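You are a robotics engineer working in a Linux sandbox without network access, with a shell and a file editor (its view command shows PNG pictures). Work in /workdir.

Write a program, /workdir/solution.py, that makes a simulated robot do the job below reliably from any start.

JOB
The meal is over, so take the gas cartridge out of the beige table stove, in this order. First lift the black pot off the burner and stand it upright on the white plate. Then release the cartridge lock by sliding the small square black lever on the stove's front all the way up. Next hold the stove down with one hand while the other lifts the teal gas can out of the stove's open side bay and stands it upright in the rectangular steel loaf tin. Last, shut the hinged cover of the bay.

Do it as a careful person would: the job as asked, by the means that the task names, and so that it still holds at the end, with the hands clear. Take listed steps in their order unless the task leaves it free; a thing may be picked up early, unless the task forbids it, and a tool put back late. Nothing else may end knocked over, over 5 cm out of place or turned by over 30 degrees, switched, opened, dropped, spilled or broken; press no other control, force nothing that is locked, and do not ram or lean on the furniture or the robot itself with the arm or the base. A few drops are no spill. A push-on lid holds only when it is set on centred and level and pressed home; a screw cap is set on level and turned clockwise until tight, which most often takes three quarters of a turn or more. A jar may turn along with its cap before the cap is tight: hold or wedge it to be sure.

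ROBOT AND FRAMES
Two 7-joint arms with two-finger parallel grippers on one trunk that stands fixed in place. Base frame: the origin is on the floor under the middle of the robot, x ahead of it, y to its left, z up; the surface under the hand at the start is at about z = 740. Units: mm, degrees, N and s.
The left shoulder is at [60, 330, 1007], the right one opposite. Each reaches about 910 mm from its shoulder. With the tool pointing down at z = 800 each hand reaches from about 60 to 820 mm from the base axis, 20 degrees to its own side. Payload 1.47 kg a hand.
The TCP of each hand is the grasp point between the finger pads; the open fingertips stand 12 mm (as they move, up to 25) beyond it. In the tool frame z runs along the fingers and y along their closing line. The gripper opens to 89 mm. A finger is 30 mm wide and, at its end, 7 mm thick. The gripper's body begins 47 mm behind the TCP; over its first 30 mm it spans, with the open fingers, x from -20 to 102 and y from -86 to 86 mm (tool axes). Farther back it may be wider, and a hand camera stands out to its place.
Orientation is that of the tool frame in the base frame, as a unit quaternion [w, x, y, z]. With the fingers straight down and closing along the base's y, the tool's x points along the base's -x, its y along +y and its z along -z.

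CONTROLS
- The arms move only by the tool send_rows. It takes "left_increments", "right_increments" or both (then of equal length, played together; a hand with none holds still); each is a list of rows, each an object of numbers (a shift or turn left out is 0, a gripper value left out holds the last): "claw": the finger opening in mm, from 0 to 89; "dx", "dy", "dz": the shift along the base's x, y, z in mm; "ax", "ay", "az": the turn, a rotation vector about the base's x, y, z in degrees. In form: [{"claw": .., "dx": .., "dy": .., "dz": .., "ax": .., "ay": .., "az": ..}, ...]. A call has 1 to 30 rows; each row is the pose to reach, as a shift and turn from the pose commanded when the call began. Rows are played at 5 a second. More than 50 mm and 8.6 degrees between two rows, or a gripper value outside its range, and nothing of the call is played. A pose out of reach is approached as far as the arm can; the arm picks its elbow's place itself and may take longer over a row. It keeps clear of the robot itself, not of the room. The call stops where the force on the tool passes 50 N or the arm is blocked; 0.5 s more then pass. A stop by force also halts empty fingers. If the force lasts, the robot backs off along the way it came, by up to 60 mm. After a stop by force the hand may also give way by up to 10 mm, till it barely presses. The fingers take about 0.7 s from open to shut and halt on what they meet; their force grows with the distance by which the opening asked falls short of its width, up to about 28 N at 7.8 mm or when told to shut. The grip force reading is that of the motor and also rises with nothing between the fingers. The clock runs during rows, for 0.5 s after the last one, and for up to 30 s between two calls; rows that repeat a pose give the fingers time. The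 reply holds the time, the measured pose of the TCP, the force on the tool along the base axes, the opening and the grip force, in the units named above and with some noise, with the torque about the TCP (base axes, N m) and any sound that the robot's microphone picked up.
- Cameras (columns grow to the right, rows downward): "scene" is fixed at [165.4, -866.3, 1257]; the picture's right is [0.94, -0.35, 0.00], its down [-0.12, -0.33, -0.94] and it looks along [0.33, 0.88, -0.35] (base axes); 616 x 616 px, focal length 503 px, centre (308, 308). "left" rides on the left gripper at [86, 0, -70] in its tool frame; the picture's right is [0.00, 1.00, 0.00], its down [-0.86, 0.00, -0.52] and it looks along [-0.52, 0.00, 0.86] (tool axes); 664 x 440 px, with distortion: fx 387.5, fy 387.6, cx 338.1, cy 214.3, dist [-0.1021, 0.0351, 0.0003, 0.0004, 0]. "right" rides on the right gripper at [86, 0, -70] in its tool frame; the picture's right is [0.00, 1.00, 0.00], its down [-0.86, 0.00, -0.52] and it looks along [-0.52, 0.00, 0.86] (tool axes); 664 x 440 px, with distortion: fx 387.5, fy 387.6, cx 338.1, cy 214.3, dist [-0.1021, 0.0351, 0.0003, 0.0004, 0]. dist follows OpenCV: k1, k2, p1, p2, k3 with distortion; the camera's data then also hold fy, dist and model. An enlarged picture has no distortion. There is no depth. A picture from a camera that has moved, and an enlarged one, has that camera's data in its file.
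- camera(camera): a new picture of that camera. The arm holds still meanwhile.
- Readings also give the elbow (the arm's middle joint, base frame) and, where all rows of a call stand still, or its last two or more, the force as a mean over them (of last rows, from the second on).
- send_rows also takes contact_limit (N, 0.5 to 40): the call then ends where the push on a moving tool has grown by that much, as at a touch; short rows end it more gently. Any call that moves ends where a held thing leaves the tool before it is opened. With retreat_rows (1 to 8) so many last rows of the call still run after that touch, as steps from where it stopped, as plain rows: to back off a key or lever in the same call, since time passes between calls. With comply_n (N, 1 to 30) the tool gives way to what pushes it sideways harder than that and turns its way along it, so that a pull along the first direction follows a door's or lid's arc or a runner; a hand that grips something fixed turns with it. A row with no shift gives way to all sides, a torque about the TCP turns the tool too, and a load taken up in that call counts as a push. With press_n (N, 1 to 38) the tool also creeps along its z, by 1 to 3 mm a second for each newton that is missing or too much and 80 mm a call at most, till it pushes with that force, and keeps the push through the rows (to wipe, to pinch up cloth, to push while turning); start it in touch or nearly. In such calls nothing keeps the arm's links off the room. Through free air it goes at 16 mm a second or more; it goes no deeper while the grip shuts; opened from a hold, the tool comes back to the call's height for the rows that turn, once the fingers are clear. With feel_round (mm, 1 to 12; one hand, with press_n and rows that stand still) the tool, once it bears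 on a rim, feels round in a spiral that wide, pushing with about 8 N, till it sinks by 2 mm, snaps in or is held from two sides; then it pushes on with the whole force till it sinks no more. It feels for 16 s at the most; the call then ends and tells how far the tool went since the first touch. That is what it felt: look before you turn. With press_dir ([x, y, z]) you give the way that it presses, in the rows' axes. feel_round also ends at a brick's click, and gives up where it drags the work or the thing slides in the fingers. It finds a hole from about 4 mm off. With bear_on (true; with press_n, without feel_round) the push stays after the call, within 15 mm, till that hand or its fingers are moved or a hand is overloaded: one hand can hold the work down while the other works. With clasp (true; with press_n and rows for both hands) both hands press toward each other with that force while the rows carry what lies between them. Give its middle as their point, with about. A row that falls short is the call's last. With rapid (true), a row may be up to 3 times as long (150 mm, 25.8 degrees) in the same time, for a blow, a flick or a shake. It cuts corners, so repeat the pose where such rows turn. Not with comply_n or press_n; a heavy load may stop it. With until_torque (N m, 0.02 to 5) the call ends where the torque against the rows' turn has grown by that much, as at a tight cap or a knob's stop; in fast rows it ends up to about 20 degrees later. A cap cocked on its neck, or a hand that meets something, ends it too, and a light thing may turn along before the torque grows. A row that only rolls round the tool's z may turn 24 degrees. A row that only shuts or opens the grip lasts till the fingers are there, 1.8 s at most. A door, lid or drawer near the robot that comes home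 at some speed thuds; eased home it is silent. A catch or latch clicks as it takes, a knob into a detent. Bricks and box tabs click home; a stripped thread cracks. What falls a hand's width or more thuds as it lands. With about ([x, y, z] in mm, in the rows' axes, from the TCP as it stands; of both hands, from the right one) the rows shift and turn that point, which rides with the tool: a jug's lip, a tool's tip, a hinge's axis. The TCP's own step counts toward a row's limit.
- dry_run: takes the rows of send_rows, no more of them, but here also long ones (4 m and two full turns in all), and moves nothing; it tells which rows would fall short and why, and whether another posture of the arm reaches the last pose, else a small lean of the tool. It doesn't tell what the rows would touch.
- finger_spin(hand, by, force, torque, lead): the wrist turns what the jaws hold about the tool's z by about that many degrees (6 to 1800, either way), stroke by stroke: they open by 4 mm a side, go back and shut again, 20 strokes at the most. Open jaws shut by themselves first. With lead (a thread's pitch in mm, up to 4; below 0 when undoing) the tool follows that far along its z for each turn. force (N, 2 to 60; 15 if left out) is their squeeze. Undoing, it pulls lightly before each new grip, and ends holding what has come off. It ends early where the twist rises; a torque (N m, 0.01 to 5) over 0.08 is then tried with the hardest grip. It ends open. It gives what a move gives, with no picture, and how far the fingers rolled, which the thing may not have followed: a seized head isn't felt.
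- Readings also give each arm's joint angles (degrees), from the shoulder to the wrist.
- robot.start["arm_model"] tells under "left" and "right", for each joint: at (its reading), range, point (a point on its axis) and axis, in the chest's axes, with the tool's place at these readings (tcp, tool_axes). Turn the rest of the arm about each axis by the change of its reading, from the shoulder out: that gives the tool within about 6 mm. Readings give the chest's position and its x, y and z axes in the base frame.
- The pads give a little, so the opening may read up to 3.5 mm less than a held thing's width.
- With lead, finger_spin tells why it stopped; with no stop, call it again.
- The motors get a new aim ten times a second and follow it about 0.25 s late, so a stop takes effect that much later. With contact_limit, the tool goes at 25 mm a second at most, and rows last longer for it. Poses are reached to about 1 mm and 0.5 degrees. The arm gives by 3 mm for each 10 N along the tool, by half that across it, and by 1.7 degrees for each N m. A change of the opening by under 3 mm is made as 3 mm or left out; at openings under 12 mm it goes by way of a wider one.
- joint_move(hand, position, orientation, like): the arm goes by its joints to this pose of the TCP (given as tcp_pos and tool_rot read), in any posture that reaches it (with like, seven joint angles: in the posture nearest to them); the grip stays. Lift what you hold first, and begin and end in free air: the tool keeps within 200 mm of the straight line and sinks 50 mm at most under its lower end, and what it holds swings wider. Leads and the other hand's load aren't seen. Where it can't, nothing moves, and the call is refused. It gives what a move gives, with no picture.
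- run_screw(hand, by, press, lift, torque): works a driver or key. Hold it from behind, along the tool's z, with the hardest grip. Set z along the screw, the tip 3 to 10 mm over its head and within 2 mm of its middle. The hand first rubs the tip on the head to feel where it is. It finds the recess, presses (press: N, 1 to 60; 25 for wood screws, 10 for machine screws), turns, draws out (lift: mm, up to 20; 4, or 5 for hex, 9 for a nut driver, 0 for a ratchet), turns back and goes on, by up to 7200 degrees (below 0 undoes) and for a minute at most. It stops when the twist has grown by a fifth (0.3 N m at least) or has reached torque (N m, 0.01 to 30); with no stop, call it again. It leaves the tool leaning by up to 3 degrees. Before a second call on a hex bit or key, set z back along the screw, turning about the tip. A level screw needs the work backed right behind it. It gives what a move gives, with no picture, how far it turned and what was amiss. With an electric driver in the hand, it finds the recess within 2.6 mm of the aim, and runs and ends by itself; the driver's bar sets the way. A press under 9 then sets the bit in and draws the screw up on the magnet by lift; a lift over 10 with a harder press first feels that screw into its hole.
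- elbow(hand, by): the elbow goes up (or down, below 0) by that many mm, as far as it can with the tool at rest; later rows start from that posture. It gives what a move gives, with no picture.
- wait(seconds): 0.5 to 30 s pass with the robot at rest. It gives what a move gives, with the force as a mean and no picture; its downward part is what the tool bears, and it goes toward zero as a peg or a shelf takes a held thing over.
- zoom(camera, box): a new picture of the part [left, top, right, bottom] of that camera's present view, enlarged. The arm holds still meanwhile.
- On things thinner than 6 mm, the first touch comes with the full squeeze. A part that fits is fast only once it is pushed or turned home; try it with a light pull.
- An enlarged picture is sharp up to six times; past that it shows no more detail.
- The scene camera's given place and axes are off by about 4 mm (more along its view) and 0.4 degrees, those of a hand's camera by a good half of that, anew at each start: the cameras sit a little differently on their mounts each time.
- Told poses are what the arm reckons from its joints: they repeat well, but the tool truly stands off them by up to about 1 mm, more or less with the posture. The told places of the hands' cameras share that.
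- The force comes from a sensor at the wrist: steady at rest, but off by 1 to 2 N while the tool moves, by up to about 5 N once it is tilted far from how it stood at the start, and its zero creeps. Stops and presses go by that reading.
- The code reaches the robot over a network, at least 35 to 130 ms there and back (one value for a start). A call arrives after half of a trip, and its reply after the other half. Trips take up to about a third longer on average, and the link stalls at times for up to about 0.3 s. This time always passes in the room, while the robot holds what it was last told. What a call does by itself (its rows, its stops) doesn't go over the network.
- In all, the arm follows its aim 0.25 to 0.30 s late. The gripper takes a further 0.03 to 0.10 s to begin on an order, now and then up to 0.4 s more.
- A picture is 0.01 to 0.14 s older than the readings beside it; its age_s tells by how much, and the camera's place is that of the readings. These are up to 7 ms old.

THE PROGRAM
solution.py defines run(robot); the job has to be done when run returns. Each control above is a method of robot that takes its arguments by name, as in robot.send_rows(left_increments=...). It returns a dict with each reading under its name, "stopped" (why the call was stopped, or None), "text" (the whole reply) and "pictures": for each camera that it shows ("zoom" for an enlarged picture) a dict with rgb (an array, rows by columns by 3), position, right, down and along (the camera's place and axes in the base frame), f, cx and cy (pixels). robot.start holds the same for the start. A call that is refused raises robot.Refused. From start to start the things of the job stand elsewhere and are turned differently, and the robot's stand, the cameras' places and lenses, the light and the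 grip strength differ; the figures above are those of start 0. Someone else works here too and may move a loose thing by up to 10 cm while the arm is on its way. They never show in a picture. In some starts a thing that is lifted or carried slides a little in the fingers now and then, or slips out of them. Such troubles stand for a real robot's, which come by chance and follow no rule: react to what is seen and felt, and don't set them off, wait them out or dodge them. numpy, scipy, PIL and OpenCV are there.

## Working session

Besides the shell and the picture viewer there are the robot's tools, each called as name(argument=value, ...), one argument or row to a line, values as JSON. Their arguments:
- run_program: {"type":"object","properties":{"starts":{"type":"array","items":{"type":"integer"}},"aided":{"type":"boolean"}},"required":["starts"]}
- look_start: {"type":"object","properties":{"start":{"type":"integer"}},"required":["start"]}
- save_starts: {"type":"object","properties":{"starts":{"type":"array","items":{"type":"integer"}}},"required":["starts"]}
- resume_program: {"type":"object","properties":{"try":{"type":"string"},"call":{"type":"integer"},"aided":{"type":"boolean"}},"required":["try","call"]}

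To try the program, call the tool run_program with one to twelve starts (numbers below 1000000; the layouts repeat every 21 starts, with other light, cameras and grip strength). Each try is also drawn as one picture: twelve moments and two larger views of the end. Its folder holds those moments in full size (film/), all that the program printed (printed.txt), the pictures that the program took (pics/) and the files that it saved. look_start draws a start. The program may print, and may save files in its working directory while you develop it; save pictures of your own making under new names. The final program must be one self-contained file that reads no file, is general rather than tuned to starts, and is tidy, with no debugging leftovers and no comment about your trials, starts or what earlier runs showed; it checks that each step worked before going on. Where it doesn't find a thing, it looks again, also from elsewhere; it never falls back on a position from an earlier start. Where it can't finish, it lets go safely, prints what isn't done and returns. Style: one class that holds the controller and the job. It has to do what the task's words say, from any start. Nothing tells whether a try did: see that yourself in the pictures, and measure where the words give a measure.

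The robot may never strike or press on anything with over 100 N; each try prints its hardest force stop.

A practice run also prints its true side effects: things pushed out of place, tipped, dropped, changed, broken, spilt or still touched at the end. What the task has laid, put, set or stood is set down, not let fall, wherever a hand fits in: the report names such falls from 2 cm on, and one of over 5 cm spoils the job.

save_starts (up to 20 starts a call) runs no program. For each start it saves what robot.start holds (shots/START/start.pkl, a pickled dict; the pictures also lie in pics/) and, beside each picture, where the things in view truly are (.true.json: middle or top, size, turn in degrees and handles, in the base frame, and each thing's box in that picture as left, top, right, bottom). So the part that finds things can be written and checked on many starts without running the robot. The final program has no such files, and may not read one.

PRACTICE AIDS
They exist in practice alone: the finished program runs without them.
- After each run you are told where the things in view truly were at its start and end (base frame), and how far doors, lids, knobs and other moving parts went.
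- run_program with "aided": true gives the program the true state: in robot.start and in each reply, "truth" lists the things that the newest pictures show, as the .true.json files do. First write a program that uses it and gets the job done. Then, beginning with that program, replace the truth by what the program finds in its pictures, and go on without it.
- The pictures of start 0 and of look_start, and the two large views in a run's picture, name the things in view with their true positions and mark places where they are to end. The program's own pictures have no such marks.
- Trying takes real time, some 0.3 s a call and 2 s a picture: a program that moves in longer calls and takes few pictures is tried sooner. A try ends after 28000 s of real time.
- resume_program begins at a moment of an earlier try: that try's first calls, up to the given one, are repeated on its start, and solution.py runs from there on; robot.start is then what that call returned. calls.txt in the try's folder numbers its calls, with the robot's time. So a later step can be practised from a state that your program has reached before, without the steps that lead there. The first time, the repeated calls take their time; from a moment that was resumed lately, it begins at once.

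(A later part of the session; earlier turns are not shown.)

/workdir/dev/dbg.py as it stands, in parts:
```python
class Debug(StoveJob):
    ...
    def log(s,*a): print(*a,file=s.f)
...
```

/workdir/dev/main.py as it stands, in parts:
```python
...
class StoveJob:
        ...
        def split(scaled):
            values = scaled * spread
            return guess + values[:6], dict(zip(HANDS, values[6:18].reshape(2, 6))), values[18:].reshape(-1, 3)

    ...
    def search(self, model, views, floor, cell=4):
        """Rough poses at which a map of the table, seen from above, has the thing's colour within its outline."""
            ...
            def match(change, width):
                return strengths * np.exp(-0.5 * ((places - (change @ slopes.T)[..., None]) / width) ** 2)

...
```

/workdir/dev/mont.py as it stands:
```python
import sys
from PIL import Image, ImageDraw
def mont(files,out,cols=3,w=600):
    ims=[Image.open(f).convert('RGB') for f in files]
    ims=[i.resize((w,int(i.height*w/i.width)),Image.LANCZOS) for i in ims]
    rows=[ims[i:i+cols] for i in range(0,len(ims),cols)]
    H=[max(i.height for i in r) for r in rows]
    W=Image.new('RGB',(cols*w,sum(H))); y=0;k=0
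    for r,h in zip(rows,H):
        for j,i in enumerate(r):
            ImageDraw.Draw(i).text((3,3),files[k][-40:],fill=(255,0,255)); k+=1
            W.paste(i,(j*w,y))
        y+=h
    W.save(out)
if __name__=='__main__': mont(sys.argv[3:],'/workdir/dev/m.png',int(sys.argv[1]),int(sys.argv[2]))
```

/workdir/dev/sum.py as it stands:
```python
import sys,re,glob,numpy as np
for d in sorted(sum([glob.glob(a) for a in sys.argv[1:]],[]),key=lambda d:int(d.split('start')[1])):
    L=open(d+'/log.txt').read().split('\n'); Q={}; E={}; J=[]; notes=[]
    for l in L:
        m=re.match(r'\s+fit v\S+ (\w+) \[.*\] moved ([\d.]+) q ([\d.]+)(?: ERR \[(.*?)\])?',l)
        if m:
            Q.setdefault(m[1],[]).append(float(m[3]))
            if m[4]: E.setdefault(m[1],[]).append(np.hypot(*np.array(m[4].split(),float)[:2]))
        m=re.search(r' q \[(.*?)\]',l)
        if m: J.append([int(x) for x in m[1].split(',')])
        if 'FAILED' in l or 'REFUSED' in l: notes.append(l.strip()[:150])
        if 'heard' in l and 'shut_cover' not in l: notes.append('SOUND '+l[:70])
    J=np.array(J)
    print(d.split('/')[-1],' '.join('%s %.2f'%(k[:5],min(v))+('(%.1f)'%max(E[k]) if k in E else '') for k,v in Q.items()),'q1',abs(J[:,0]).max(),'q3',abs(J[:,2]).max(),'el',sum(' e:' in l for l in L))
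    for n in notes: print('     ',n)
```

```bash
cd /workdir; python3 dev/sum.py 'runs/011_*'; ls runs/011_start100; cat runs/011_start100/printed.txt; cat runs/011_start100/log.txt | cut -c1-200 | head -190
```

```text
011_start100 stove 0.39 plate 0.89 tin 0.50 pot 0.55 claw 0.18 can 0.72 handl 0.85 bay 0.06 q1 65 q3 41 el 1
011_start101 stove 0.67 plate 0.84 tin 0.50 pot 0.54 claw 0.18 can 0.73 handl 0.85 bay 0.06 q1 71 q3 47 el 1
      REFUSED j:move_pot>find_plate>look_at_plate>travel it found no way there; nothing moved
011_start102 stove 0.28 plate 0.74 tin 0.61 pot 0.54 claw 0.17 can 0.69 handl 0.83 bay 0.06 q1 58 q3 38 el 1
011_start103 stove 0.38 plate 0.87 tin 0.61 pot 0.54 claw 0.17 can 0.67 handl 0.87 bay 0.06 q1 64 q3 41 el 2
011_start104 stove 0.44 plate 0.87 tin 0.69 pot 0.57 claw 0.19 can 0.67 handl 0.83 bay 0.07 q1 61 q3 68 el 1
011_start105 stove 0.24 plate 0.86 tin 0.64 pot 0.54 claw 0.13 can 0.67 handl 0.88 bay 0.07 q1 63 q3 43 el 1
011_start106 stove 0.67 plate 0.60 tin 0.57 pot 0.53 claw 0.14 can 0.67 handl 0.88 bay 0.06 q1 78 q3 49 el 2
011_start107 stove 0.34 plate 0.88 tin 0.50 pot 0.53 claw 0.18 can 0.66 handl 0.88 bay 0.06 q1 73 q3 71 el 2
011_start108 stove 0.41 plate 0.64 tin 0.49 pot 0.55 claw 0.16 can 0.68 handl 0.88 bay 0.06 q1 65 q3 80 el 2
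011_start109 stove 0.58 plate 0.88 tin 0.61 pot 0.50 claw 0.15 can 0.67 handl 0.84 bay 0.06 q1 76 q3 49 el 1
011_start110 stove 0.42 plate 0.91 tin 0.74 pot 0.51 claw 0.15 can 0.67 handl 0.87 bay 0.06 q1 66 q3 56 el 1
011_start111 stove 0.39 plate 0.89 tin 0.59 pot 0.52 claw 0.16 can 0.70 handl 0.86 bay 0.06 q1 68 q3 46 el 2
calls.txt
film
film.png
log.txt
pics
printed.txt
solution.py
v01.pkl
v02.pkl
v03.pkl
v04.pkl
v05.pkl
v06.pkl
v07.pkl
v08.pkl
v09.pkl
v10.pkl
v11.pkl
v12.pkl
v13.pkl
v14.pkl
v15.pkl
v16.pkl
v17.pkl
v18.pkl
v19.pkl
v20.pkl
v21.pkl
v22.pkl
v23.pkl
v24.pkl
v25.pkl
The pot is on the plate, the gas can is in the tin and the cover is shut.
== survey 0
  1   3.7 j:survey>travel R [399.8, -300.1, 1120.4] F [0.0, 0.1, 0.2] w 88.7 q [5, -52, 2, 144, -2, 57, 7] 
  2   8.1 j:survey>travel L [400.0, 149.7, 1120.1] F [0.4, 0.6, -0.1] w 88.7 q [28, -39, 7, 136, -15, 57, 39] 
  5  10.9 j:survey>travel R [399.8, -149.6, 1120.0] F [-0.2, 0.1, 0.1] w 88.7 q [27, -39, 8, 136, -14, 57, 38] 
      fit v1 stove [425.7   7.4 740.1   0.    0.   -4.1] moved 2.4 q 0.74 
      fit v2 stove [428.2   7.8 740.9   0.    0.   -4.4] moved 1.0 q 0.70 
      fit v1 stove [ 416.5 -121.1  739.9    0.     0.    -4.1] moved 3.7 q 0.47 
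      fit v2 stove [ 418.2 -118.   740.3    0.     0.    -4.5] moved 2.7 q 0.39 
  8  14.7 j:survey>travel L [720.6, 200.0, 1119.9] F [0.7, 0.3, 0.1] w 88.7 q [15, 13, -2, 90, -11, 42, 19] 
 11  18.3 j:survey>looks_from>travel R [343.3, 9.7, 1038.8] F [0.0, -0.1, 0.3] w 88.7 q [65, -3, 5, 115, -39, 82, 114] 
 14  22.1 j:survey>looks_from>travel R [368.3, -44.5, 1118.2] F [-0.2, 0.3, -0.2] w 88.7 q [41, -33, 6, 133, -12, 52, 31] 
 17  26.0 j:survey>looks_from>travel R [384.4, -83.4, 1030.2] F [-0.6, 0.6, 0.0] w 88.7 q [39, -33, -10, 148, 28, 40, -59] 
 18  26.9 s:survey>looks_from>travel>go R [384.8, -82.3, 1023.1] F [-0.3, 0.5, 0.1] w 88.7 q [40, -33, -10, 148, 28, 39, -59] 
 21  30.6 j:survey>travel R [720.9, -170.1, 1119.9] F [-0.2, 0.4, -0.2] w 88.7 q [17, 15, -2, 88, -13, 43, 22] 
      fit v1 stove [425.6   7.3 740.1  -0.    0.   -4.1] moved 0.1 q 0.74 
      fit v2 stove [428.2   7.9 741.    0.1  -0.   -4.4] moved 2.8 q 0.71 
      fit v4 stove [428.1   8.6 740.5   0.    0.   -4.4] moved 2.8 q 0.68 
      fit v5 stove [427.6   8.4 741.3   0.1   0.   -4.5] moved 2.5 q 0.78 
      fit v6 stove [427.6   6.5 740.8   0.2   0.1  -4.5] moved 2.3 q 0.77 
      CAL [428.5   7.3 739.9   0.    0.   -4.3] {'left': [0.5, -1.7, -0.0, 0.2, -0.1, 0.2], 'right': [-0.3, -1.7, 0.8, -0.1, 0.2, -0.1]} None
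      fit v3 plate [872.  153.8 740.1   0.    0.    0. ] moved 1.8 q 0.91 
      fit v7 plate [872.5 152.4 740.1   0.    0.    0. ] moved 0.6 q 0.92 
      fit v3 tin [754.7 -91.6 739.9   0.    0.  152. ] moved 1.3 q 0.73 
      fit v7 tin [756.3 -92.4 739.8   0.    0.  152.3] moved 0.5 q 0.50 
== move_pot 0
 24  35.0 j:move_pot>find_pot>travel L [398.7, 65.3, 1042.0] F [0.4, 0.4, 0.0] w 88.7 q [36, -30, 5, 143, -11, 38, 25] 
      fit v8 pot [431.2  52.1 848.8  -0.2  -0.4   0. ] moved 1.1 q 0.92 
 27  38.2 s:move_pot>grip_pot>go L [458.1, 119.5, 967.8] F [0.4, 0.4, -0.1] w 45.2 q [33, -20, -5, 149, -12, 22, 15] 
 28  41.0 s:move_pot>grip_pot>touch L [458.1, 118.8, 912.4] F [0.4, 0.2, 0.3] w 45.2 q [30, -13, -3, 153, -15, 10, 18] 
 29  42.7 s:move_pot>grip_pot>grasp L [458.4, 119.2, 912.4] F [2.1, 2.4, 0.8] w 9.2 q [30, -13, -4, 153, -14, 10, 18] 
 30  45.8 j:move_pot>find_plate>look_at_plate>travel R [754.8, 11.2, 1034.2] F [-0.5, 0.5, -0.2] w 88.7 q [15, 33, 13, 84, 70, 19, -88] 
      fit v9 plate [872.  152.6 740.1   0.    0.    0. ] moved 0.7 q 0.91 
 33  49.0 s:move_pot>lift_pot>go L [458.2, 118.7, 947.4] F [0.4, 0.2, -8.3] w 10.9 q [40, -19, -14, 152, 1, 16, 5] 
 34  53.2 s:move_pot>place_pot>carry_pot>carry>go L [859.5, 224.8, 946.2] F [0.4, 0.7, -8.0] w 11.6 q [20, 56, -24, 51, 22, 46, 11] 
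      fit v10 pot [876.8 154.  876.    2.1  -3.1  -0. ] moved 8.6 q 0.55 
      fit v10 plate [871.7 152.4 740.1   0.    0.    0. ] moved 0.4 q 0.94 
 37  56.9 s:move_pot>place_pot>carry>go L [859.2, 224.9, 854.1] F [0.5, 0.5, -8.0] w 11.6 q [18, 62, -20, 54, 24, 40, 8] 
      fit v11 pot [874.  152.3 784.3   0.3  -1.3   0. ] moved 2.3 q 0.60 
      fit v11 plate [871.7 152.4 740.1   0.    0.    0. ] moved 0.1 q 0.95 
 40  59.9 s:move_pot>place_pot>carry>go L [858.3, 226.5, 838.6] F [0.8, 0.2, -8.4] w 11.6 q [17, 63, -19, 53, 25, 40, 8] 
 41  62.2 s:move_pot>place_pot>lower>touch L [858.3, 225.7, 813.8] F [1.0, -0.6, -5.5] w 10.9 q [16, 66, -18, 52, 25, 38, 8] STOP stopped in row 1 (left hand): the force on the tool changed by as much
 42  63.6 s:move_pot>place_pot>release L [858.4, 225.7, 814.7] F [0.6, 0.2, -0.2] w 34.3 q [16, 66, -18, 52, 25, 38, 8] 
 43  65.1 s:move_pot>place_pot>go L [848.2, 226.0, 924.1] F [0.3, 0.2, -0.6] w 34.3 q [18, 55, -20, 54, 22, 48, 10] 
      fit v12 pot [870.7 150.8 747.2  -1.1   0.2   0. ] moved 3.4 q 0.71 
      fit v12 plate [870.6 152.8 740.2   0.    0.    0. ] moved 1.1 q 0.89 
 46  68.0 s:move_pot>park>travel>go L [793.8, 233.2, 1028.2] F [0.8, 0.7, -0.7] w 34.3 q [22, 37, -23, 68, 18, 52, 10] 
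 47  70.6 j:move_pot>park>travel L [400.2, 300.5, 1119.9] F [0.4, 0.4, 0.1] w 34.3 q [5, -51, 1, 144, -2, 56, 7] 
== release_lock 0
 48  73.2 j:release_lock>find_tin>travel R [686.8, -114.9, 1030.0] F [-0.2, 0.4, 0.0] w 88.7 q [19, 12, 0, 111, 0, 15, 0] 
 49  74.3 s:release_lock>find_tin>travel>go R [686.5, -115.3, 975.2] F [-0.4, 0.4, 0.5] w 88.7 q [19, 16, 0, 115, 1, 7, -1] 
      fit v13 tin [755.6 -91.2 739.4   0.    0.  152. ] moved 1.1 q 0.71 
 52  76.8 s:release_lock>find_stove>look_at_stove>travel>go R [686.2, -115.2, 1029.8] F [-0.1, 0.6, -0.2] w 88.7 q [19, 12, 0, 111, 0, 15, 0] 
 53  79.2 j:release_lock>find_stove>look_at_stove>travel R [343.3, -56.4, 1069.8] F [-0.3, 0.2, 0.5] w 88.7 q [48, -30, 7, 136, -26, 60, 70] 
      fit v14 stove [428.3   7.4 739.9   0.    0.   -4.3] moved 0.2 q 0.86 
 56  82.5 s:release_lock>go R [220.0, -24.3, 925.0] F [0.0, 0.1, 0.2] w 44.5 q [53, -27, 25, 153, -26, 50, 97] 
 57  83.9 s:release_lock>go R [253.6, -25.8, 815.5] F [-0.2, -0.1, 0.0] w 44.5 q [38, -6, 31, 155, -54, 33, 120] 
 58  85.8 s:release_lock>touch R [265.1, -27.7, 787.3] F [0.0, 0.1, 0.2] w 44.5 q [35, 1, 30, 153, -66, 32, 129] 
 59  87.9 s:release_lock R [264.8, -27.8, 787.4] F [0.1, -0.3, 0.3] w 24.8 q [36, 1, 30, 153, -66, 32, 129] 
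 60  89.4 s:release_lock>touch R [264.9, -27.6, 807.4] F [0.7, 1.1, -1.5] w 24.8 q [36, -4, 30, 154, -58, 32, 122] 
 61  91.0 s:release_lock>touch R [265.0, -27.6, 812.6] F [0.2, 0.0, -0.5] w 24.8 q [36, -5, 30, 155, -57, 32, 120] STOP stopped in row 5 (right hand): the force on the tool changed by as muc
 62  92.2 s:release_lock R [264.9, -27.5, 812.6] F [0.0, 0.3, 0.1] w 43.9 q [36, -5, 30, 154, -57, 32, 121] 
 63  93.7 s:release_lock>go R [220.3, -25.2, 924.6] F [-0.1, -0.3, -0.3] w 43.9 q [51, -28, 27, 154, -24, 48, 95] 
 64  95.2 s:release_lock>find_stove>look_at_stove>travel>go R [220.8, -25.0, 1030.4] F [-0.2, 0.2, 0.1] w 43.9 q [54, -35, 22, 142, -20, 65, 85] 
 65  97.2 j:release_lock>find_stove>look_at_stove>travel R [343.1, -56.2, 1069.8] F [-0.2, 0.3, 0.1] w 43.9 q [48, -30, 8, 136, -26, 60, 70] 
 66  99.3 s:release_lock>find_stove>look_at_stove>travel>go R [343.1, -56.2, 1069.9] F [-0.2, 0.3, 0.0] w 88.7 q [48, -30, 8, 136, -26, 60, 70] 
      fit v15 stove [428.4   7.4 740.1   0.    0.   -4.3] moved 0.2 q 0.84 
      fit v15 claw [429.2   7.2 740.    0.    0.   -4.3] moved 0.8 q 0.18 
== move_can 0
 69 102.3 j:move_can>hold_stove>travel L [333.2, 136.7, 1030.3] F [0.5, 0.1, 0.2] w 34.3 q [36, -28, -1, 133, 0, 75, 1] 
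 70 103.4 s:move_can>hold_stove>travel>go L [332.3, 137.4, 993.8] F [0.0, 0.2, 0.0] w 0.0 q [36, -28, -1, 139, 0, 69, 1] 
 71 104.9 s:move_can>hold_stove>go L [333.5, 136.8, 859.3] F [0.0, 0.0, 0.3] w 0.0 q [35, -16, 0, 153, 0, 43, 1] 
 72 106.5 s:move_can>hold_stove>touch L [332.5, 137.3, 844.2] F [0.0, 0.4, 0.8] w 0.0 q [35, -14, 0, 154, 0, 40, 1] STOP stopped in row 1 (left hand): the force on the tool changed by as much
 73 108.4 s:move_can>hold_stove L [332.7, 137.1, 844.2] F [-6.4, 5.0, 17.0] w 0.0 q [35, -14, 0, 154, 0, 40, 1] 
 74 110.1 j:move_can>find_can>travel R [332.6, -72.2, 1029.8] F [0.2, 0.1, 0.1] w 88.7 q [60, -24, 9, 141, -49, 72, 111] 
 75 111.1 s:move_can>find_can>travel>go R [331.8, -71.8, 977.2] F [-0.4, 0.3, 0.1] w 84.7 q [59, -19, 10, 145, -53, 67, 118] 
      fit v16 can [ 421.4 -108.   913.4    0.2    0.1    0. ] moved 0.4 q 0.74 
 78 113.5 s:move_can>pick_can>go R [375.1, -89.1, 938.6] F [-0.1, 0.1, 0.0] w 84.7 q [54, -15, 6, 147, -61, 58, 121] 
      fit v17 can [ 421.5 -108.4  913.1    0.     0.1    0. ] moved 0.4 q 0.78 
 81 117.7 s:move_can>pick_can>touch R [414.6, -105.4, 902.7] F [-0.3, 0.2, 0.1] w 84.7 q [49, -8, 2, 147, -70, 51, 126] 
      fit v18 can [ 421.7 -108.6  912.9   -0.1   -0.     0. ] moved 0.4 q 0.72 
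 84 119.9 s:move_can>pick_can>touch R [415.1, -105.6, 903.0] F [-0.3, 0.0, 0.2] w 84.7 q [49, -8, 2, 147, -70, 51, 126] 
 85 121.6 s:move_can>pick_can>grasp R [414.4, -105.6, 903.1] F [-0.6, 0.5, 0.2] w 60.9 q [49, -8, 2, 147, -70, 51, 126] 
 86 123.5 s:move_can>pick_can>touch R [414.7, -105.0, 933.5] F [-0.4, 0.0, -3.1] w 60.9 q [49, -12, 3, 146, -66, 53, 120] 
 87 125.7 s:move_can>pick_can>go R [414.6, -105.6, 1081.0] F [-0.4, 0.2, -3.0] w 60.9 q [53, -24, 2, 135, -53, 67, 98] 
      fit v19 can [ 420.9 -107.4 1078.5   -0.4   -0.8   -0. ] moved 12.0 q 0.73 
 90 127.9 s:move_can>place_can>check_tin>carry>go R [417.7, -106.8, 1093.2] F [-0.3, 0.0, -3.1] w 60.9 q [53, -25, 1, 133, -52, 67, 96] 
 91 129.9 s:move_can>place_can>check_tin>carry>go R [536.0, -167.1, 1093.1] F [-0.4, 0.5, -3.2] w 60.9 q [62, -30, -41, 139, -52, 22, 38] 
 92 131.3 e:move_can>place_can>check_tin>carry R [536.0, -166.9, 1092.7] F [-0.3, 0.6, -3.1] w 60.9 q [39, -25, -21, 141, -27, 15, 21] 
      fit v20 can [ 541.9 -164.4 1091.1   -0.1    0.1    0. ] moved 0.2 q 0.77 
      fit v20 tin [755.9 -91.5 739.3   0.    0.  152.2] moved 0.5 q 0.87 
      fit v20 tin [755.7 -91.6 739.8   0.    0.  152.2] moved 0.6 q 0.86 
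 95 136.3 s:move_can>place_can>carry>go R [750.8, -94.0, 1094.0] F [-0.3, 0.6, -3.0] w 60.9 q [41, 22, -25, 93, 21, 20, -14] 
 96 138.6 s:move_can>place_can>carry>go R [749.7, -93.1, 994.7] F [-0.2, 0.3, -3.0] w 60.9 q [36, 27, -16, 100, 33, 6, -26] 
      fit v21 can [755.3 -90.9 991.8  -0.2   0.    0. ] moved 0.6 q 0.77 
 99 140.9 s:move_can>place_can>carry>go R [749.5, -93.8, 975.3] F [-0.4, 0.5, -3.3] w 60.9 q [33, 29, -12, 101, 35, 3, -28] 
100 144.7 s:move_can>place_can>lower>touch R [749.5, -93.3, 907.3] F [0.0, 0.6, -0.7] w 60.9 q [22, 35, 2, 101, 37, -7, -34] STOP stopped in row 3 (right hand): the force on the tool changed by as muc
101 146.2 s:move_can>place_can>release R [749.2, -93.2, 907.6] F [-0.3, 0.5, 0.1] w 84.3 q [22, 35, 2, 101, 37, -7, -34] 
102 147.8 s:move_can>place_can>go R [666.7, -121.3, 981.9] F [0.1, 0.3, -0.1] w 84.3 q [31, 13, -7, 122, 37, -5, -32] 
103 148.9 s:move_can>find_can>travel>go R [665.1, -122.1, 969.8] F [-0.3, 0.4, 0.0] w 84.3 q [22, 14, 4, 122, 40, -8, -36] 
      fit v22 can [755.3 -90.7 905.6  -0.    0.    0. ] moved 0.8 q 0.85 
106 151.3 s:move_can>can_in_tin>travel>go R [624.4, -136.2, 1004.4] F [0.4, 0.6, -0.1] w 84.3 q [48, 3, -25, 132, 24, -6, -20] 
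      fit v23 tin [755.7 -91.3 739.2   0.    0.  152.1] moved 0.3 q 0.83 
109 154.5 s:move_can>park>travel>go L [332.5, 136.8, 1022.3] F [0.0, 0.1, 0.4] w 0.0 q [34, -28, 1, 135, 1, 74, 1] 
110 155.4 s:move_can>park>travel>go L [333.7, 137.0, 1029.9] F [0.1, 0.0, 0.0] w 0.0 q [34, -28, 1, 133, 1, 75, 1] 
111 156.9 j:move_can>park>travel L [400.0, 300.7, 1119.8] F [0.5, 0.2, 0.0] w 0.0 q [5, -51, 1, 144, -2, 57, 7] 
== shut_cover 0
112 158.6 s:shut_cover>find_stove>look_at_stove>travel>go R [624.5, -135.6, 1029.6] F [0.0, 0.6, 0.1] w 84.3 q [51, 0, -32, 132, -1, -2, 1] 
113 160.8 j:shut_cover>find_stove>look_at_stove>travel R [342.7, -55.9, 1070.6] F [-0.3, 0.6, -0.1] w 84.3 q [49, -30, 7, 136, -26, 61, 70] 
      fit v24 stove [428.4   7.4 739.9   0.    0.   -4.3] moved 0.1 q 0.85 
116 164.6 s:shut_cover>go R [363.1, -213.5, 1000.0] F [-0.1, 0.3, 0.2] w 0.0 q [45, -43, -16, 150, -22, 61, 46] 
117 165.9 s:shut_cover>go R [361.9, -213.0, 905.2] F [-0.1, 0.3, -0.1] w 0.0 q [43, -36, -19, 162, -28, 43, 49] 
118 169.3 s:shut_cover>touch R [365.4, -164.5, 905.2] F [-0.2, -0.2, 0.1] w 0.0 q [46, -28, -14, 157, -24, 41, 54] 
119 171.5 s:shut_cover>touch R [367.2, -127.8, 899.2] F [0.2, 0.3, 0.2] w 0.0 q [48, -22, -11, 154, -23, 39, 58] 
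120 173.2 s:shut_cover>touch R [370.5, -107.0, 885.8] F [0.0, 0.3, 0.3] w 0.0 q [49, -17, -10, 152, -23, 36, 61] 
121 174.8 s:shut_cover>touch R [369.9, -93.3, 864.7] F [0.3, 0.3, 0.2] w 0.0 q [49, -12, -8, 151, -24, 32, 64]  heard: thud
122 178.2 s:shut_cover>touch R [370.6, -94.3, 852.8] F [-0.1, 0.0, 0.8] w 0.0 q [48, -10, -8, 152, -25, 30, 65] STOP stopped in row 14 (right hand): the force on the tool changed by as mu
123 179.3 s:shut_cover>go R [369.9, -93.1, 911.6] F [-0.1, 0.1, 0.0] w 0.0 q [49, -18, -7, 148, -20, 41, 60] 
124 180.8 s:shut_cover>look_at_stove>travel>go R [370.5, -93.5, 1029.9] F [0.2, 0.8, 0.0] w 0.0 q [51, -26, -7, 134, -16, 62, 55] 
125 182.0 j:shut_cover>look_at_stove>travel R [343.0, -56.6, 1070.2] F [-0.1, 0.3, 0.3] w 0.0 q [48, -30, 8, 136, -26, 60, 70] 
126 183.0 s:shut_cover>look_at_stove>travel>go R [344.1, -56.9, 1069.7] F [-0.1, -0.2, 0.2] w 88.7 q [48, -30, 8, 136, -26, 60, 70] 
      fit v25 handle [428.1   6.1 740.    0.    0.   -4.3] moved 1.3 q 0.85 
      fit v25 bay [428.5   9.1 739.9   0.    0.   -4.3] moved 1.8 q 0.06 
129 186.5 j:withdraw>park>travel R [399.9, -300.8, 1120.0] F [0.1, 0.5, -0.1] w 88.7 q [5, -51, 1, 144, -2, 56, 7] 
```

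View /workdir/runs/011_start107/film.png

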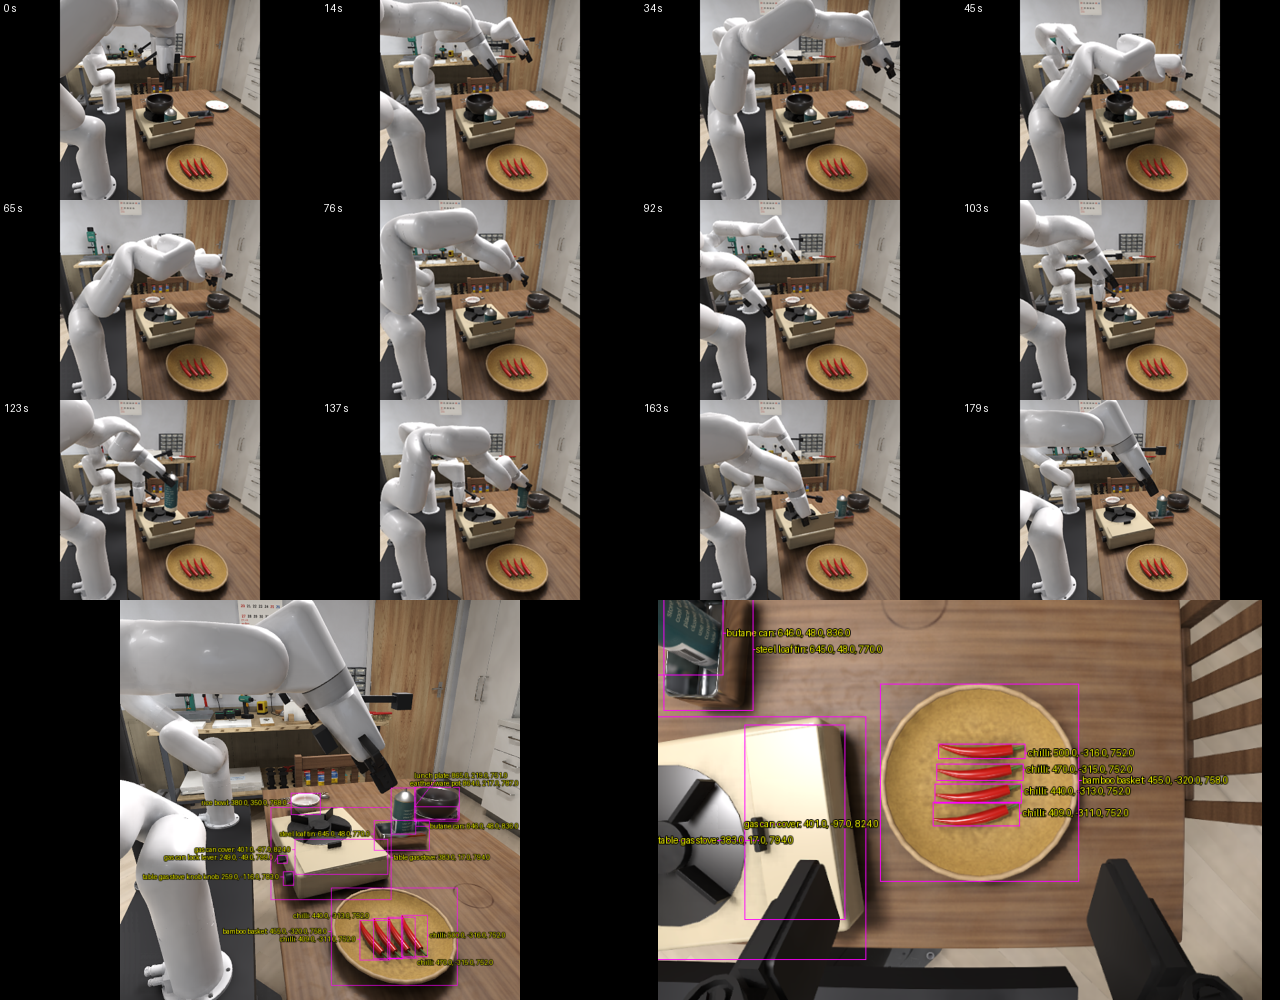

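```bash
cd /workdir; cat > dev/slide.py <<'E'
import sys,re,glob,numpy as np
for d in sorted(sum([glob.glob(a) for a in sys.argv[1:]],[]),key=lambda d:int(d.split('start')[1])):
    L=open(d+'/log.txt').read().split('\n'); out=[]; hold=None
    for l in L:
        if '>grasp' in l: hold='pot' if 'pot' in l else 'can'; out.append('| '+hold)
        if '>release' in l: hold=None
        m=re.match(r'\s+fit v\S+ (\w+) \[(.*)\] moved ([\d.]+) q ([\d.]+)',l)
        if m and m[1]==hold:
            p=np.array(m[2].split(),float); out.append('%s(%.0f°)'%(m[3],np.hypot(*p[3:5])))
        if 'lower>touch' in l: out.append('z=%s'%re.search(r'\[\S+ \S+ (\S+)\]',l)[1])
    print(d.split('/')[-1],*out)
E
python3 dev/slide.py 'runs/009_*' 'runs/010_*' 'runs/011_*'
```

```text
009_start1 | pot 1.5(1°) 3.6(1°) z=809.0 | can 0.6(0°) 0.4(0°) 0.2(0°) z=893.9
010_start1 | pot 1.1(1°) 3.7(1°) z=809.7 | can 0.7(0°) 0.3(0°) 0.4(0°) z=894.2
010_start2 | pot 4.0(1°) 2.9(1°) z=812.1 | can 0.8(0°) 0.6(0°) 0.3(0°) z=894.5
009_start9 | pot 2.2(1°) 1.9(1°) z=807.1 | can 0.4(0°) 0.6(0°) 0.5(0°) z=893.3
010_start10 | pot 1.4(1°) 3.3(1°) z=808.8 | can 1.5(0°) 0.7(0°) 0.5(0°) z=894.5
010_start11 | pot 1.5(1°) 2.7(1°) z=809.0 | can 0.7(0°) 0.4(0°) 0.5(0°) z=894.8
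010_start14 | pot 0.5(0°) 2.8(1°) z=807.8 | can 0.7(0°) 0.6(0°) 0.3(0°) z=895.2
010_start17 | pot 11.7(4°) 2.4(1°) z=819.7 | can 0.9(0°) 0.4(0°) 0.3(0°) z=895.5
010_start19 | pot 2.2(1°) 2.4(1°) z=808.1 | can 0.5(0°) 0.2(0°) 0.5(0°) z=894.5
010_start20 | pot 1.9(0°) 2.4(1°) z=807.9 | can 0.5(0°) 0.7(0°) 3.6(0°) z=897.3
011_start100 | pot 8.6(4°) 2.3(1°) z=813.8 | can 12.0(1°) 0.2(0°) 0.6(0°) z=907.3
011_start101 | pot 1.9(1°) 1.9(1°) z=808.7 | can 0.5(0°) 0.4(0°) 0.3(0°) z=895.4
011_start102 | pot 0.7(0°) 2.2(1°) z=808.9 | can 0.4(0°) 0.5(0°) 10.6(1°) z=904.9
011_start103 | pot 1.3(1°) 3.4(1°) z=809.0 | can 0.9(0°) 0.7(0°) 0.4(0°) z=896.1
011_start104 | pot 1.9(1°) 2.5(1°) z=812.0 | can 1.3(0°) 0.2(0°) 0.4(0°) z=900.1
011_start105 | pot 0.7(1°) 2.7(1°) z=809.7 | can 0.2(0°) 0.3(0°) 0.2(0°) z=893.4
011_start106 | pot 5.8(1°) 2.8(1°) z=811.2 | can 22.2(1°) 0.4(0°) 0.3(0°) z=915.3
011_start107 | pot 1.2(0°) 3.6(2°) z=808.3 | can 1.2(0°) 0.3(0°) 0.4(0°) z=894.9
011_start108 | pot 0.8(1°) 5.8(2°) z=810.6 | can 0.4(0°) 0.4(0°) 0.2(0°) z=894.9
011_start109 | pot 2.2(1°) 3.3(2°) z=811.6 | can 0.6(0°) 1.0(0°) 0.3(0°) z=896.9
011_start110 | pot 1.6(1°) 2.9(1°) z=809.2 | can 18.4(0°) 10.7(1°) 4.9(0°) z=929.5
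011_start111 | pot 2.0(0°) 3.1(1°) z=810.2 | can 0.5(0°) 0.5(0°) 2.9(0°) z=898.2
```

```bash
cd /workdir; for s in 110 106 104; do sed -n '/pick_can>grasp/,/can_in_tin/p' runs/011_start$s/log.txt | cut -c1-170; echo; done; ls runs/011_start110/pics | tr '\n' ' '
```

```text
 85 117.9 s:move_can>pick_can>grasp R [394.0, -114.9, 903.7] F [-0.9, 0.3, -0.1] w 60.8 q [51, -14, 1, 153, -73, 48, 125] 
 86 119.7 s:move_can>pick_can>touch R [393.4, -115.6, 933.5] F [-0.8, -0.1, -3.4] w 60.8 q [54, -19, -1, 153, -69, 51, 119] 
 87 121.9 s:move_can>pick_can>go R [393.7, -114.8, 1082.5] F [-0.8, 0.1, -3.1] w 60.8 q [57, -31, -1, 140, -54, 66, 95] 
      fit v19 can [ 400.8 -118.3 1073.7   -0.2   -0.2    0. ] moved 18.4 q 0.76 
 90 123.9 s:move_can>place_can>check_tin>carry>go R [394.4, -115.9, 1098.9] F [-0.7, -0.5, -3.9] w 60.8 q [57, -32, 0, 138, -53, 68, 93] 
 91 126.7 s:move_can>place_can>check_tin>carry>go R [610.2, -276.3, 1100.0] F [0.0, -0.1, -3.2] w 60.8 q [64, -24, -56, 130, -54, 20, 40] 
 92 128.0 e:move_can>place_can>check_tin>carry R [609.6, -275.7, 1099.1] F [-0.1, -0.4, -3.9] w 60.8 q [36, -16, -31, 133, -27, 12, 21] 
      fit v20 can [ 617.1 -276.3 1080.7    0.4   -0.4    0. ] moved 10.7 q 0.78 
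      fit v20 tin [ 841.2 -255.1  739.4    0.     0.   155.9] moved 0.1 q 0.81 
      fit v20 tin [ 840.8 -255.3  740.1    0.     0.   155.9] moved 1.0 q 0.80 
 95 132.0 s:move_can>place_can>carry>go R [833.7, -254.9, 1109.9] F [-0.4, -0.2, -3.2] w 60.8 q [27, 33, -30, 75, 29, 28, -16] 
 96 133.6 s:move_can>place_can>carry>go R [834.9, -255.4, 1011.7] F [-0.7, -0.2, -3.5] w 60.8 q [26, 37, -24, 84, 37, 15, -25] 
      fit v21 can [ 841.8 -255.5  987.9    0.     0.1   -0. ] moved 4.9 q 0.75 
 99 135.8 s:move_can>place_can>carry>go R [833.8, -254.4, 997.8] F [-0.6, -0.5, -3.3] w 60.8 q [24, 37, -22, 85, 38, 12, -27] 
100 139.5 s:move_can>place_can>lower>touch R [834.1, -254.9, 929.5] F [-0.1, -0.2, -0.7] w 60.8 q [18, 42, -12, 87, 42, 3, -34] STOP stopped in row 3 (right hand): the fo
101 141.1 s:move_can>place_can>release R [833.8, -254.9, 929.8] F [-0.4, -0.1, 0.0] w 84.4 q [18, 42, -12, 87, 42, 3, -34] 
102 143.2 s:move_can>place_can>go R [747.8, -262.6, 1005.2] F [-0.4, -0.4, -0.4] w 84.4 q [27, 20, -19, 109, 38, 3, -31] 
103 144.4 s:move_can>find_can>travel>go R [744.8, -265.4, 968.7] F [-0.8, -0.2, 0.1] w 84.4 q [16, 22, -6, 110, 45, -3, -40] 
      fit v22 can [ 841.9 -255.6  905.8    0.2    0.3    0. ] moved 0.9 q 0.80 
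106 146.8 s:move_can>can_in_tin>travel>go R [704.9, -269.2, 1004.9] F [-0.4, -0.4, -0.2] w 84.4 q [26, 12, -17, 119, 39, -1, -34] 

 85 120.6 s:move_can>pick_can>grasp R [393.0, -13.9, 901.2] F [-0.3, -0.5, 0.3] w 60.7 q [68, 2, -6, 137, -67, 55, 127] 
 86 123.0 s:move_can>pick_can>touch R [393.2, -14.8, 931.7] F [0.0, 0.5, -2.8] w 60.7 q [68, -2, -5, 136, -64, 58, 122] 
 87 125.2 s:move_can>pick_can>go R [392.7, -15.1, 1079.4] F [0.1, 0.3, -3.0] w 60.7 q [71, -13, -5, 125, -54, 72, 103] 
      fit v19 can [ 401.4  -16.9 1068.1   -0.2    0.5    0. ] moved 22.2 q 0.67 
 90 127.4 s:move_can>place_can>check_tin>carry>go R [391.9, -15.5, 1101.9] F [0.3, 0.2, -3.3] w 60.7 q [71, -14, -4, 123, -54, 74, 101] 
 91 130.0 s:move_can>place_can>check_tin>carry>go R [536.5, -210.3, 1100.7] F [-0.3, 0.3, -3.0] w 60.7 q [68, -41, -49, 139, -66, 30, 47] 
 92 131.4 e:move_can>place_can>check_tin>carry R [536.0, -210.4, 1100.8] F [0.0, 0.6, -3.0] w 60.7 q [39, -29, -26, 143, -35, 16, 26] 
      fit v20 can [ 544.4 -208.4 1090.1    0.4    0.2   -0. ] moved 0.4 q 0.73 
      fit v20 tin [ 763.4 -154.6  738.3    0.     0.    99.8] moved 0.7 q 0.67 
      fit v20 tin [ 763.1 -154.6  739.     0.     0.    99.8] moved 2.8 q 0.65 
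 95 135.7 s:move_can>place_can>carry>go R [755.3, -155.6, 1101.1] F [0.2, 0.6, -2.7] w 60.7 q [47, 21, -36, 96, 31, 18, -21] 
 96 137.0 e:move_can>place_can>carry R [755.0, -155.9, 1101.5] F [-0.2, 0.4, -2.9] w 60.7 q [29, 17, -16, 98, 13, 16, -9] 
 97 138.5 s:move_can>place_can>carry>go R [754.9, -155.2, 1003.0] F [-0.6, 0.3, -2.6] w 60.7 q [22, 23, -7, 105, 20, 1, -16] 
      fit v21 can [ 763.8 -154.3  991.2    0.     0.1    0. ] moved 0.3 q 0.73 
100 140.8 s:move_can>place_can>carry>go R [755.0, -155.4, 983.1] F [0.1, 0.3, -3.2] w 60.7 q [21, 25, -5, 106, 20, -2, -17] 
101 144.5 s:move_can>place_can>lower>touch R [754.4, -155.6, 915.3] F [0.1, 0.3, -1.4] w 60.7 q [14, 32, 4, 108, 20, -11, -19] STOP stopped in row 3 (right hand): the for
102 146.0 s:move_can>place_can>release R [754.7, -155.0, 915.5] F [0.0, 0.3, 0.4] w 84.4 q [14, 32, 4, 108, 20, -11, -19] 
103 148.2 s:move_can>place_can>go R [669.0, -176.6, 988.3] F [0.1, 0.2, 0.2] w 84.4 q [18, 10, 0, 127, 21, -8, -18] 
104 149.2 s:move_can>find_can>travel>go R [669.9, -176.9, 968.1] F [-0.1, 0.4, 0.6] w 84.4 q [14, 12, 4, 127, 21, -10, -19] 
      fit v22 can [ 763.3 -154.3  904.1    0.1    0.     0. ] moved 0.6 q 0.77 
107 151.7 s:move_can>can_in_tin>travel>go R [629.6, -188.5, 1002.4] F [-0.2, 0.5, 0.3] w 84.4 q [20, 1, -3, 135, 17, -7, -15] 

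 84 119.0 s:move_can>pick_can>grasp R [413.3, -134.1, 904.5] F [1.2, -1.4, 3.2] w 60.7 q [30, -17, 13, 156, -78, 38, 122] 
 85 120.9 s:move_can>pick_can>touch R [413.9, -134.8, 934.5] F [2.2, -0.5, -3.0] w 60.7 q [32, -22, 12, 155, -71, 39, 113] 
 86 123.1 s:move_can>pick_can>go R [413.1, -134.5, 1082.0] F [2.2, -0.5, -3.0] w 60.7 q [39, -35, 7, 144, -49, 53, 85] 
      fit v19 can [ 421.7 -135.4 1090.8   -0.1    0.2    0. ] moved 1.3 q 0.75 
 89 125.1 s:move_can>place_can>check_tin>carry>go R [413.1, -134.4, 1082.9] F [2.0, -0.2, -3.0] w 60.7 q [39, -35, 8, 145, -50, 53, 86] 
 90 127.8 s:move_can>place_can>check_tin>carry>go R [606.3, -262.2, 1083.0] F [1.6, 0.6, -3.4] w 60.7 q [48, -17, -42, 134, -39, 11, 30] 
 91 129.0 e:move_can>place_can>check_tin>carry R [605.7, -262.8, 1082.1] F [2.0, -0.1, -2.7] w 60.7 q [29, -14, -23, 136, -22, 8, 16] 
      fit v20 can [ 614.  -260.6 1091.8   -0.     0.3    0. ] moved 0.2 q 0.76 
      fit v20 tin [ 836.5 -232.1  739.9    0.     0.    23.7] moved 0.9 q 0.79 
      fit v20 tin [ 836.3 -232.2  740.3    0.     0.    23.7] moved 0.4 q 0.78 
 94 133.1 s:move_can>place_can>carry>go R [829.3, -233.4, 1081.8] F [1.6, -0.4, -3.1] w 60.7 q [23, 31, -20, 81, 22, 20, -14] 
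 95 134.5 s:move_can>place_can>carry>go R [829.3, -235.2, 984.3] F [1.8, 0.1, -2.8] w 60.7 q [18, 36, -12, 88, 27, 7, -20] 
      fit v21 can [ 837.6 -232.6  993.2   -0.2    0.     0. ] moved 0.4 q 0.78 
 98 136.7 s:move_can>place_can>carry>go R [828.8, -234.7, 964.2] F [1.8, -0.2, -3.2] w 60.7 q [16, 37, -8, 89, 28, 4, -23] 
 99 140.4 s:move_can>place_can>lower>touch R [829.1, -234.8, 900.1] F [1.5, 0.3, -0.3] w 60.7 q [10, 44, 0, 90, 29, -4, -27] STOP stopped in row 3 (right hand): the force
100 142.0 s:move_can>place_can>release R [828.8, -234.7, 900.3] F [2.1, -0.2, 0.2] w 84.4 q [10, 43, 0, 90, 29, -4, -27] 
101 143.7 s:move_can>place_can>go R [741.1, -246.6, 973.2] F [1.9, -0.3, 0.4] w 84.4 q [11, 21, 0, 113, 30, -5, -27] 
      fit v22 can [ 837.5 -232.3  905.9    0.1    0.4    0. ] moved 3.4 q 0.83 
104 146.8 s:move_can>can_in_tin>travel>go R [700.6, -249.9, 1005.2] F [1.9, -0.1, 0.2] w 84.4 q [23, 11, -13, 121, 25, -2, -21] 

000_left.json 000_left.png 000_right.json 000_right.png 000_scene.json 000_scene.png 005_left.json 005_left.png 008_right.json 008_right.png 012_left.json 012_left.png 015_right.json 015_right.png 019_right.json 019_right.png 024_right.json 024_right.png 027_right.json 027_right.png 031_left.json 031_left.png 039_right.json 039_right.png 044_right.json 044_right.png 047_right.json 047_right.png 054_right.json 054_right.png 062_right.json 062_right.png 067_right.json 067_right.png 083_right.json 083_right.png 094_right.json 094_right.png 097_right.json 097_right.png 101_right.json 101_right.png 108_right.json 108_right.png 114_right.json 114_right.png 118_right.json 118_right.png 126_right.json 126_right.png 130_right.json 130_right.png 137_right.json 137_right.png 152_right.json 152_right.png 
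```

```bash
cd /workdir; python3 dev/mont.py 2 1300 runs/011_start110/pics/101_right.png runs/011_start110/pics/108_right.png runs/011_start110/pics/114_right.png runs/011_start110/pics/118_right.png; ls runs/011_start110/film; tail -50 runs/011_start110/calls.txt | cut -c1-160 | head -24
```

```text
00_0s.png
01_15s.png
02_35s.png
03_47s.png
04_61s.png
05_79s.png
06_91s.png
07_108s.png
08_122s.png
09_139s.png
10_165s.png
11_180s.png
79 111.4 s wait
80 111.4 s camera
81 114.3 s send_rows
82 115.4 s wait
83 115.5 s camera
84 116.3 s send_rows
85 117.9 s send_rows
86 119.7 s send_rows
87 121.9 s send_rows
88 123.0 s wait
89 123.1 s camera
90 123.9 s send_rows
91 126.7 s send_rows
92 128.0 s elbow
93 129.1 s wait
94 129.2 s camera
95 132.0 s send_rows
96 133.6 s send_rows
97 134.7 s wait
98 134.7 s camera
99 135.8 s send_rows
100 139.5 s send_rows
101 141.1 s send_rows
102 143.2 s send_rows
```

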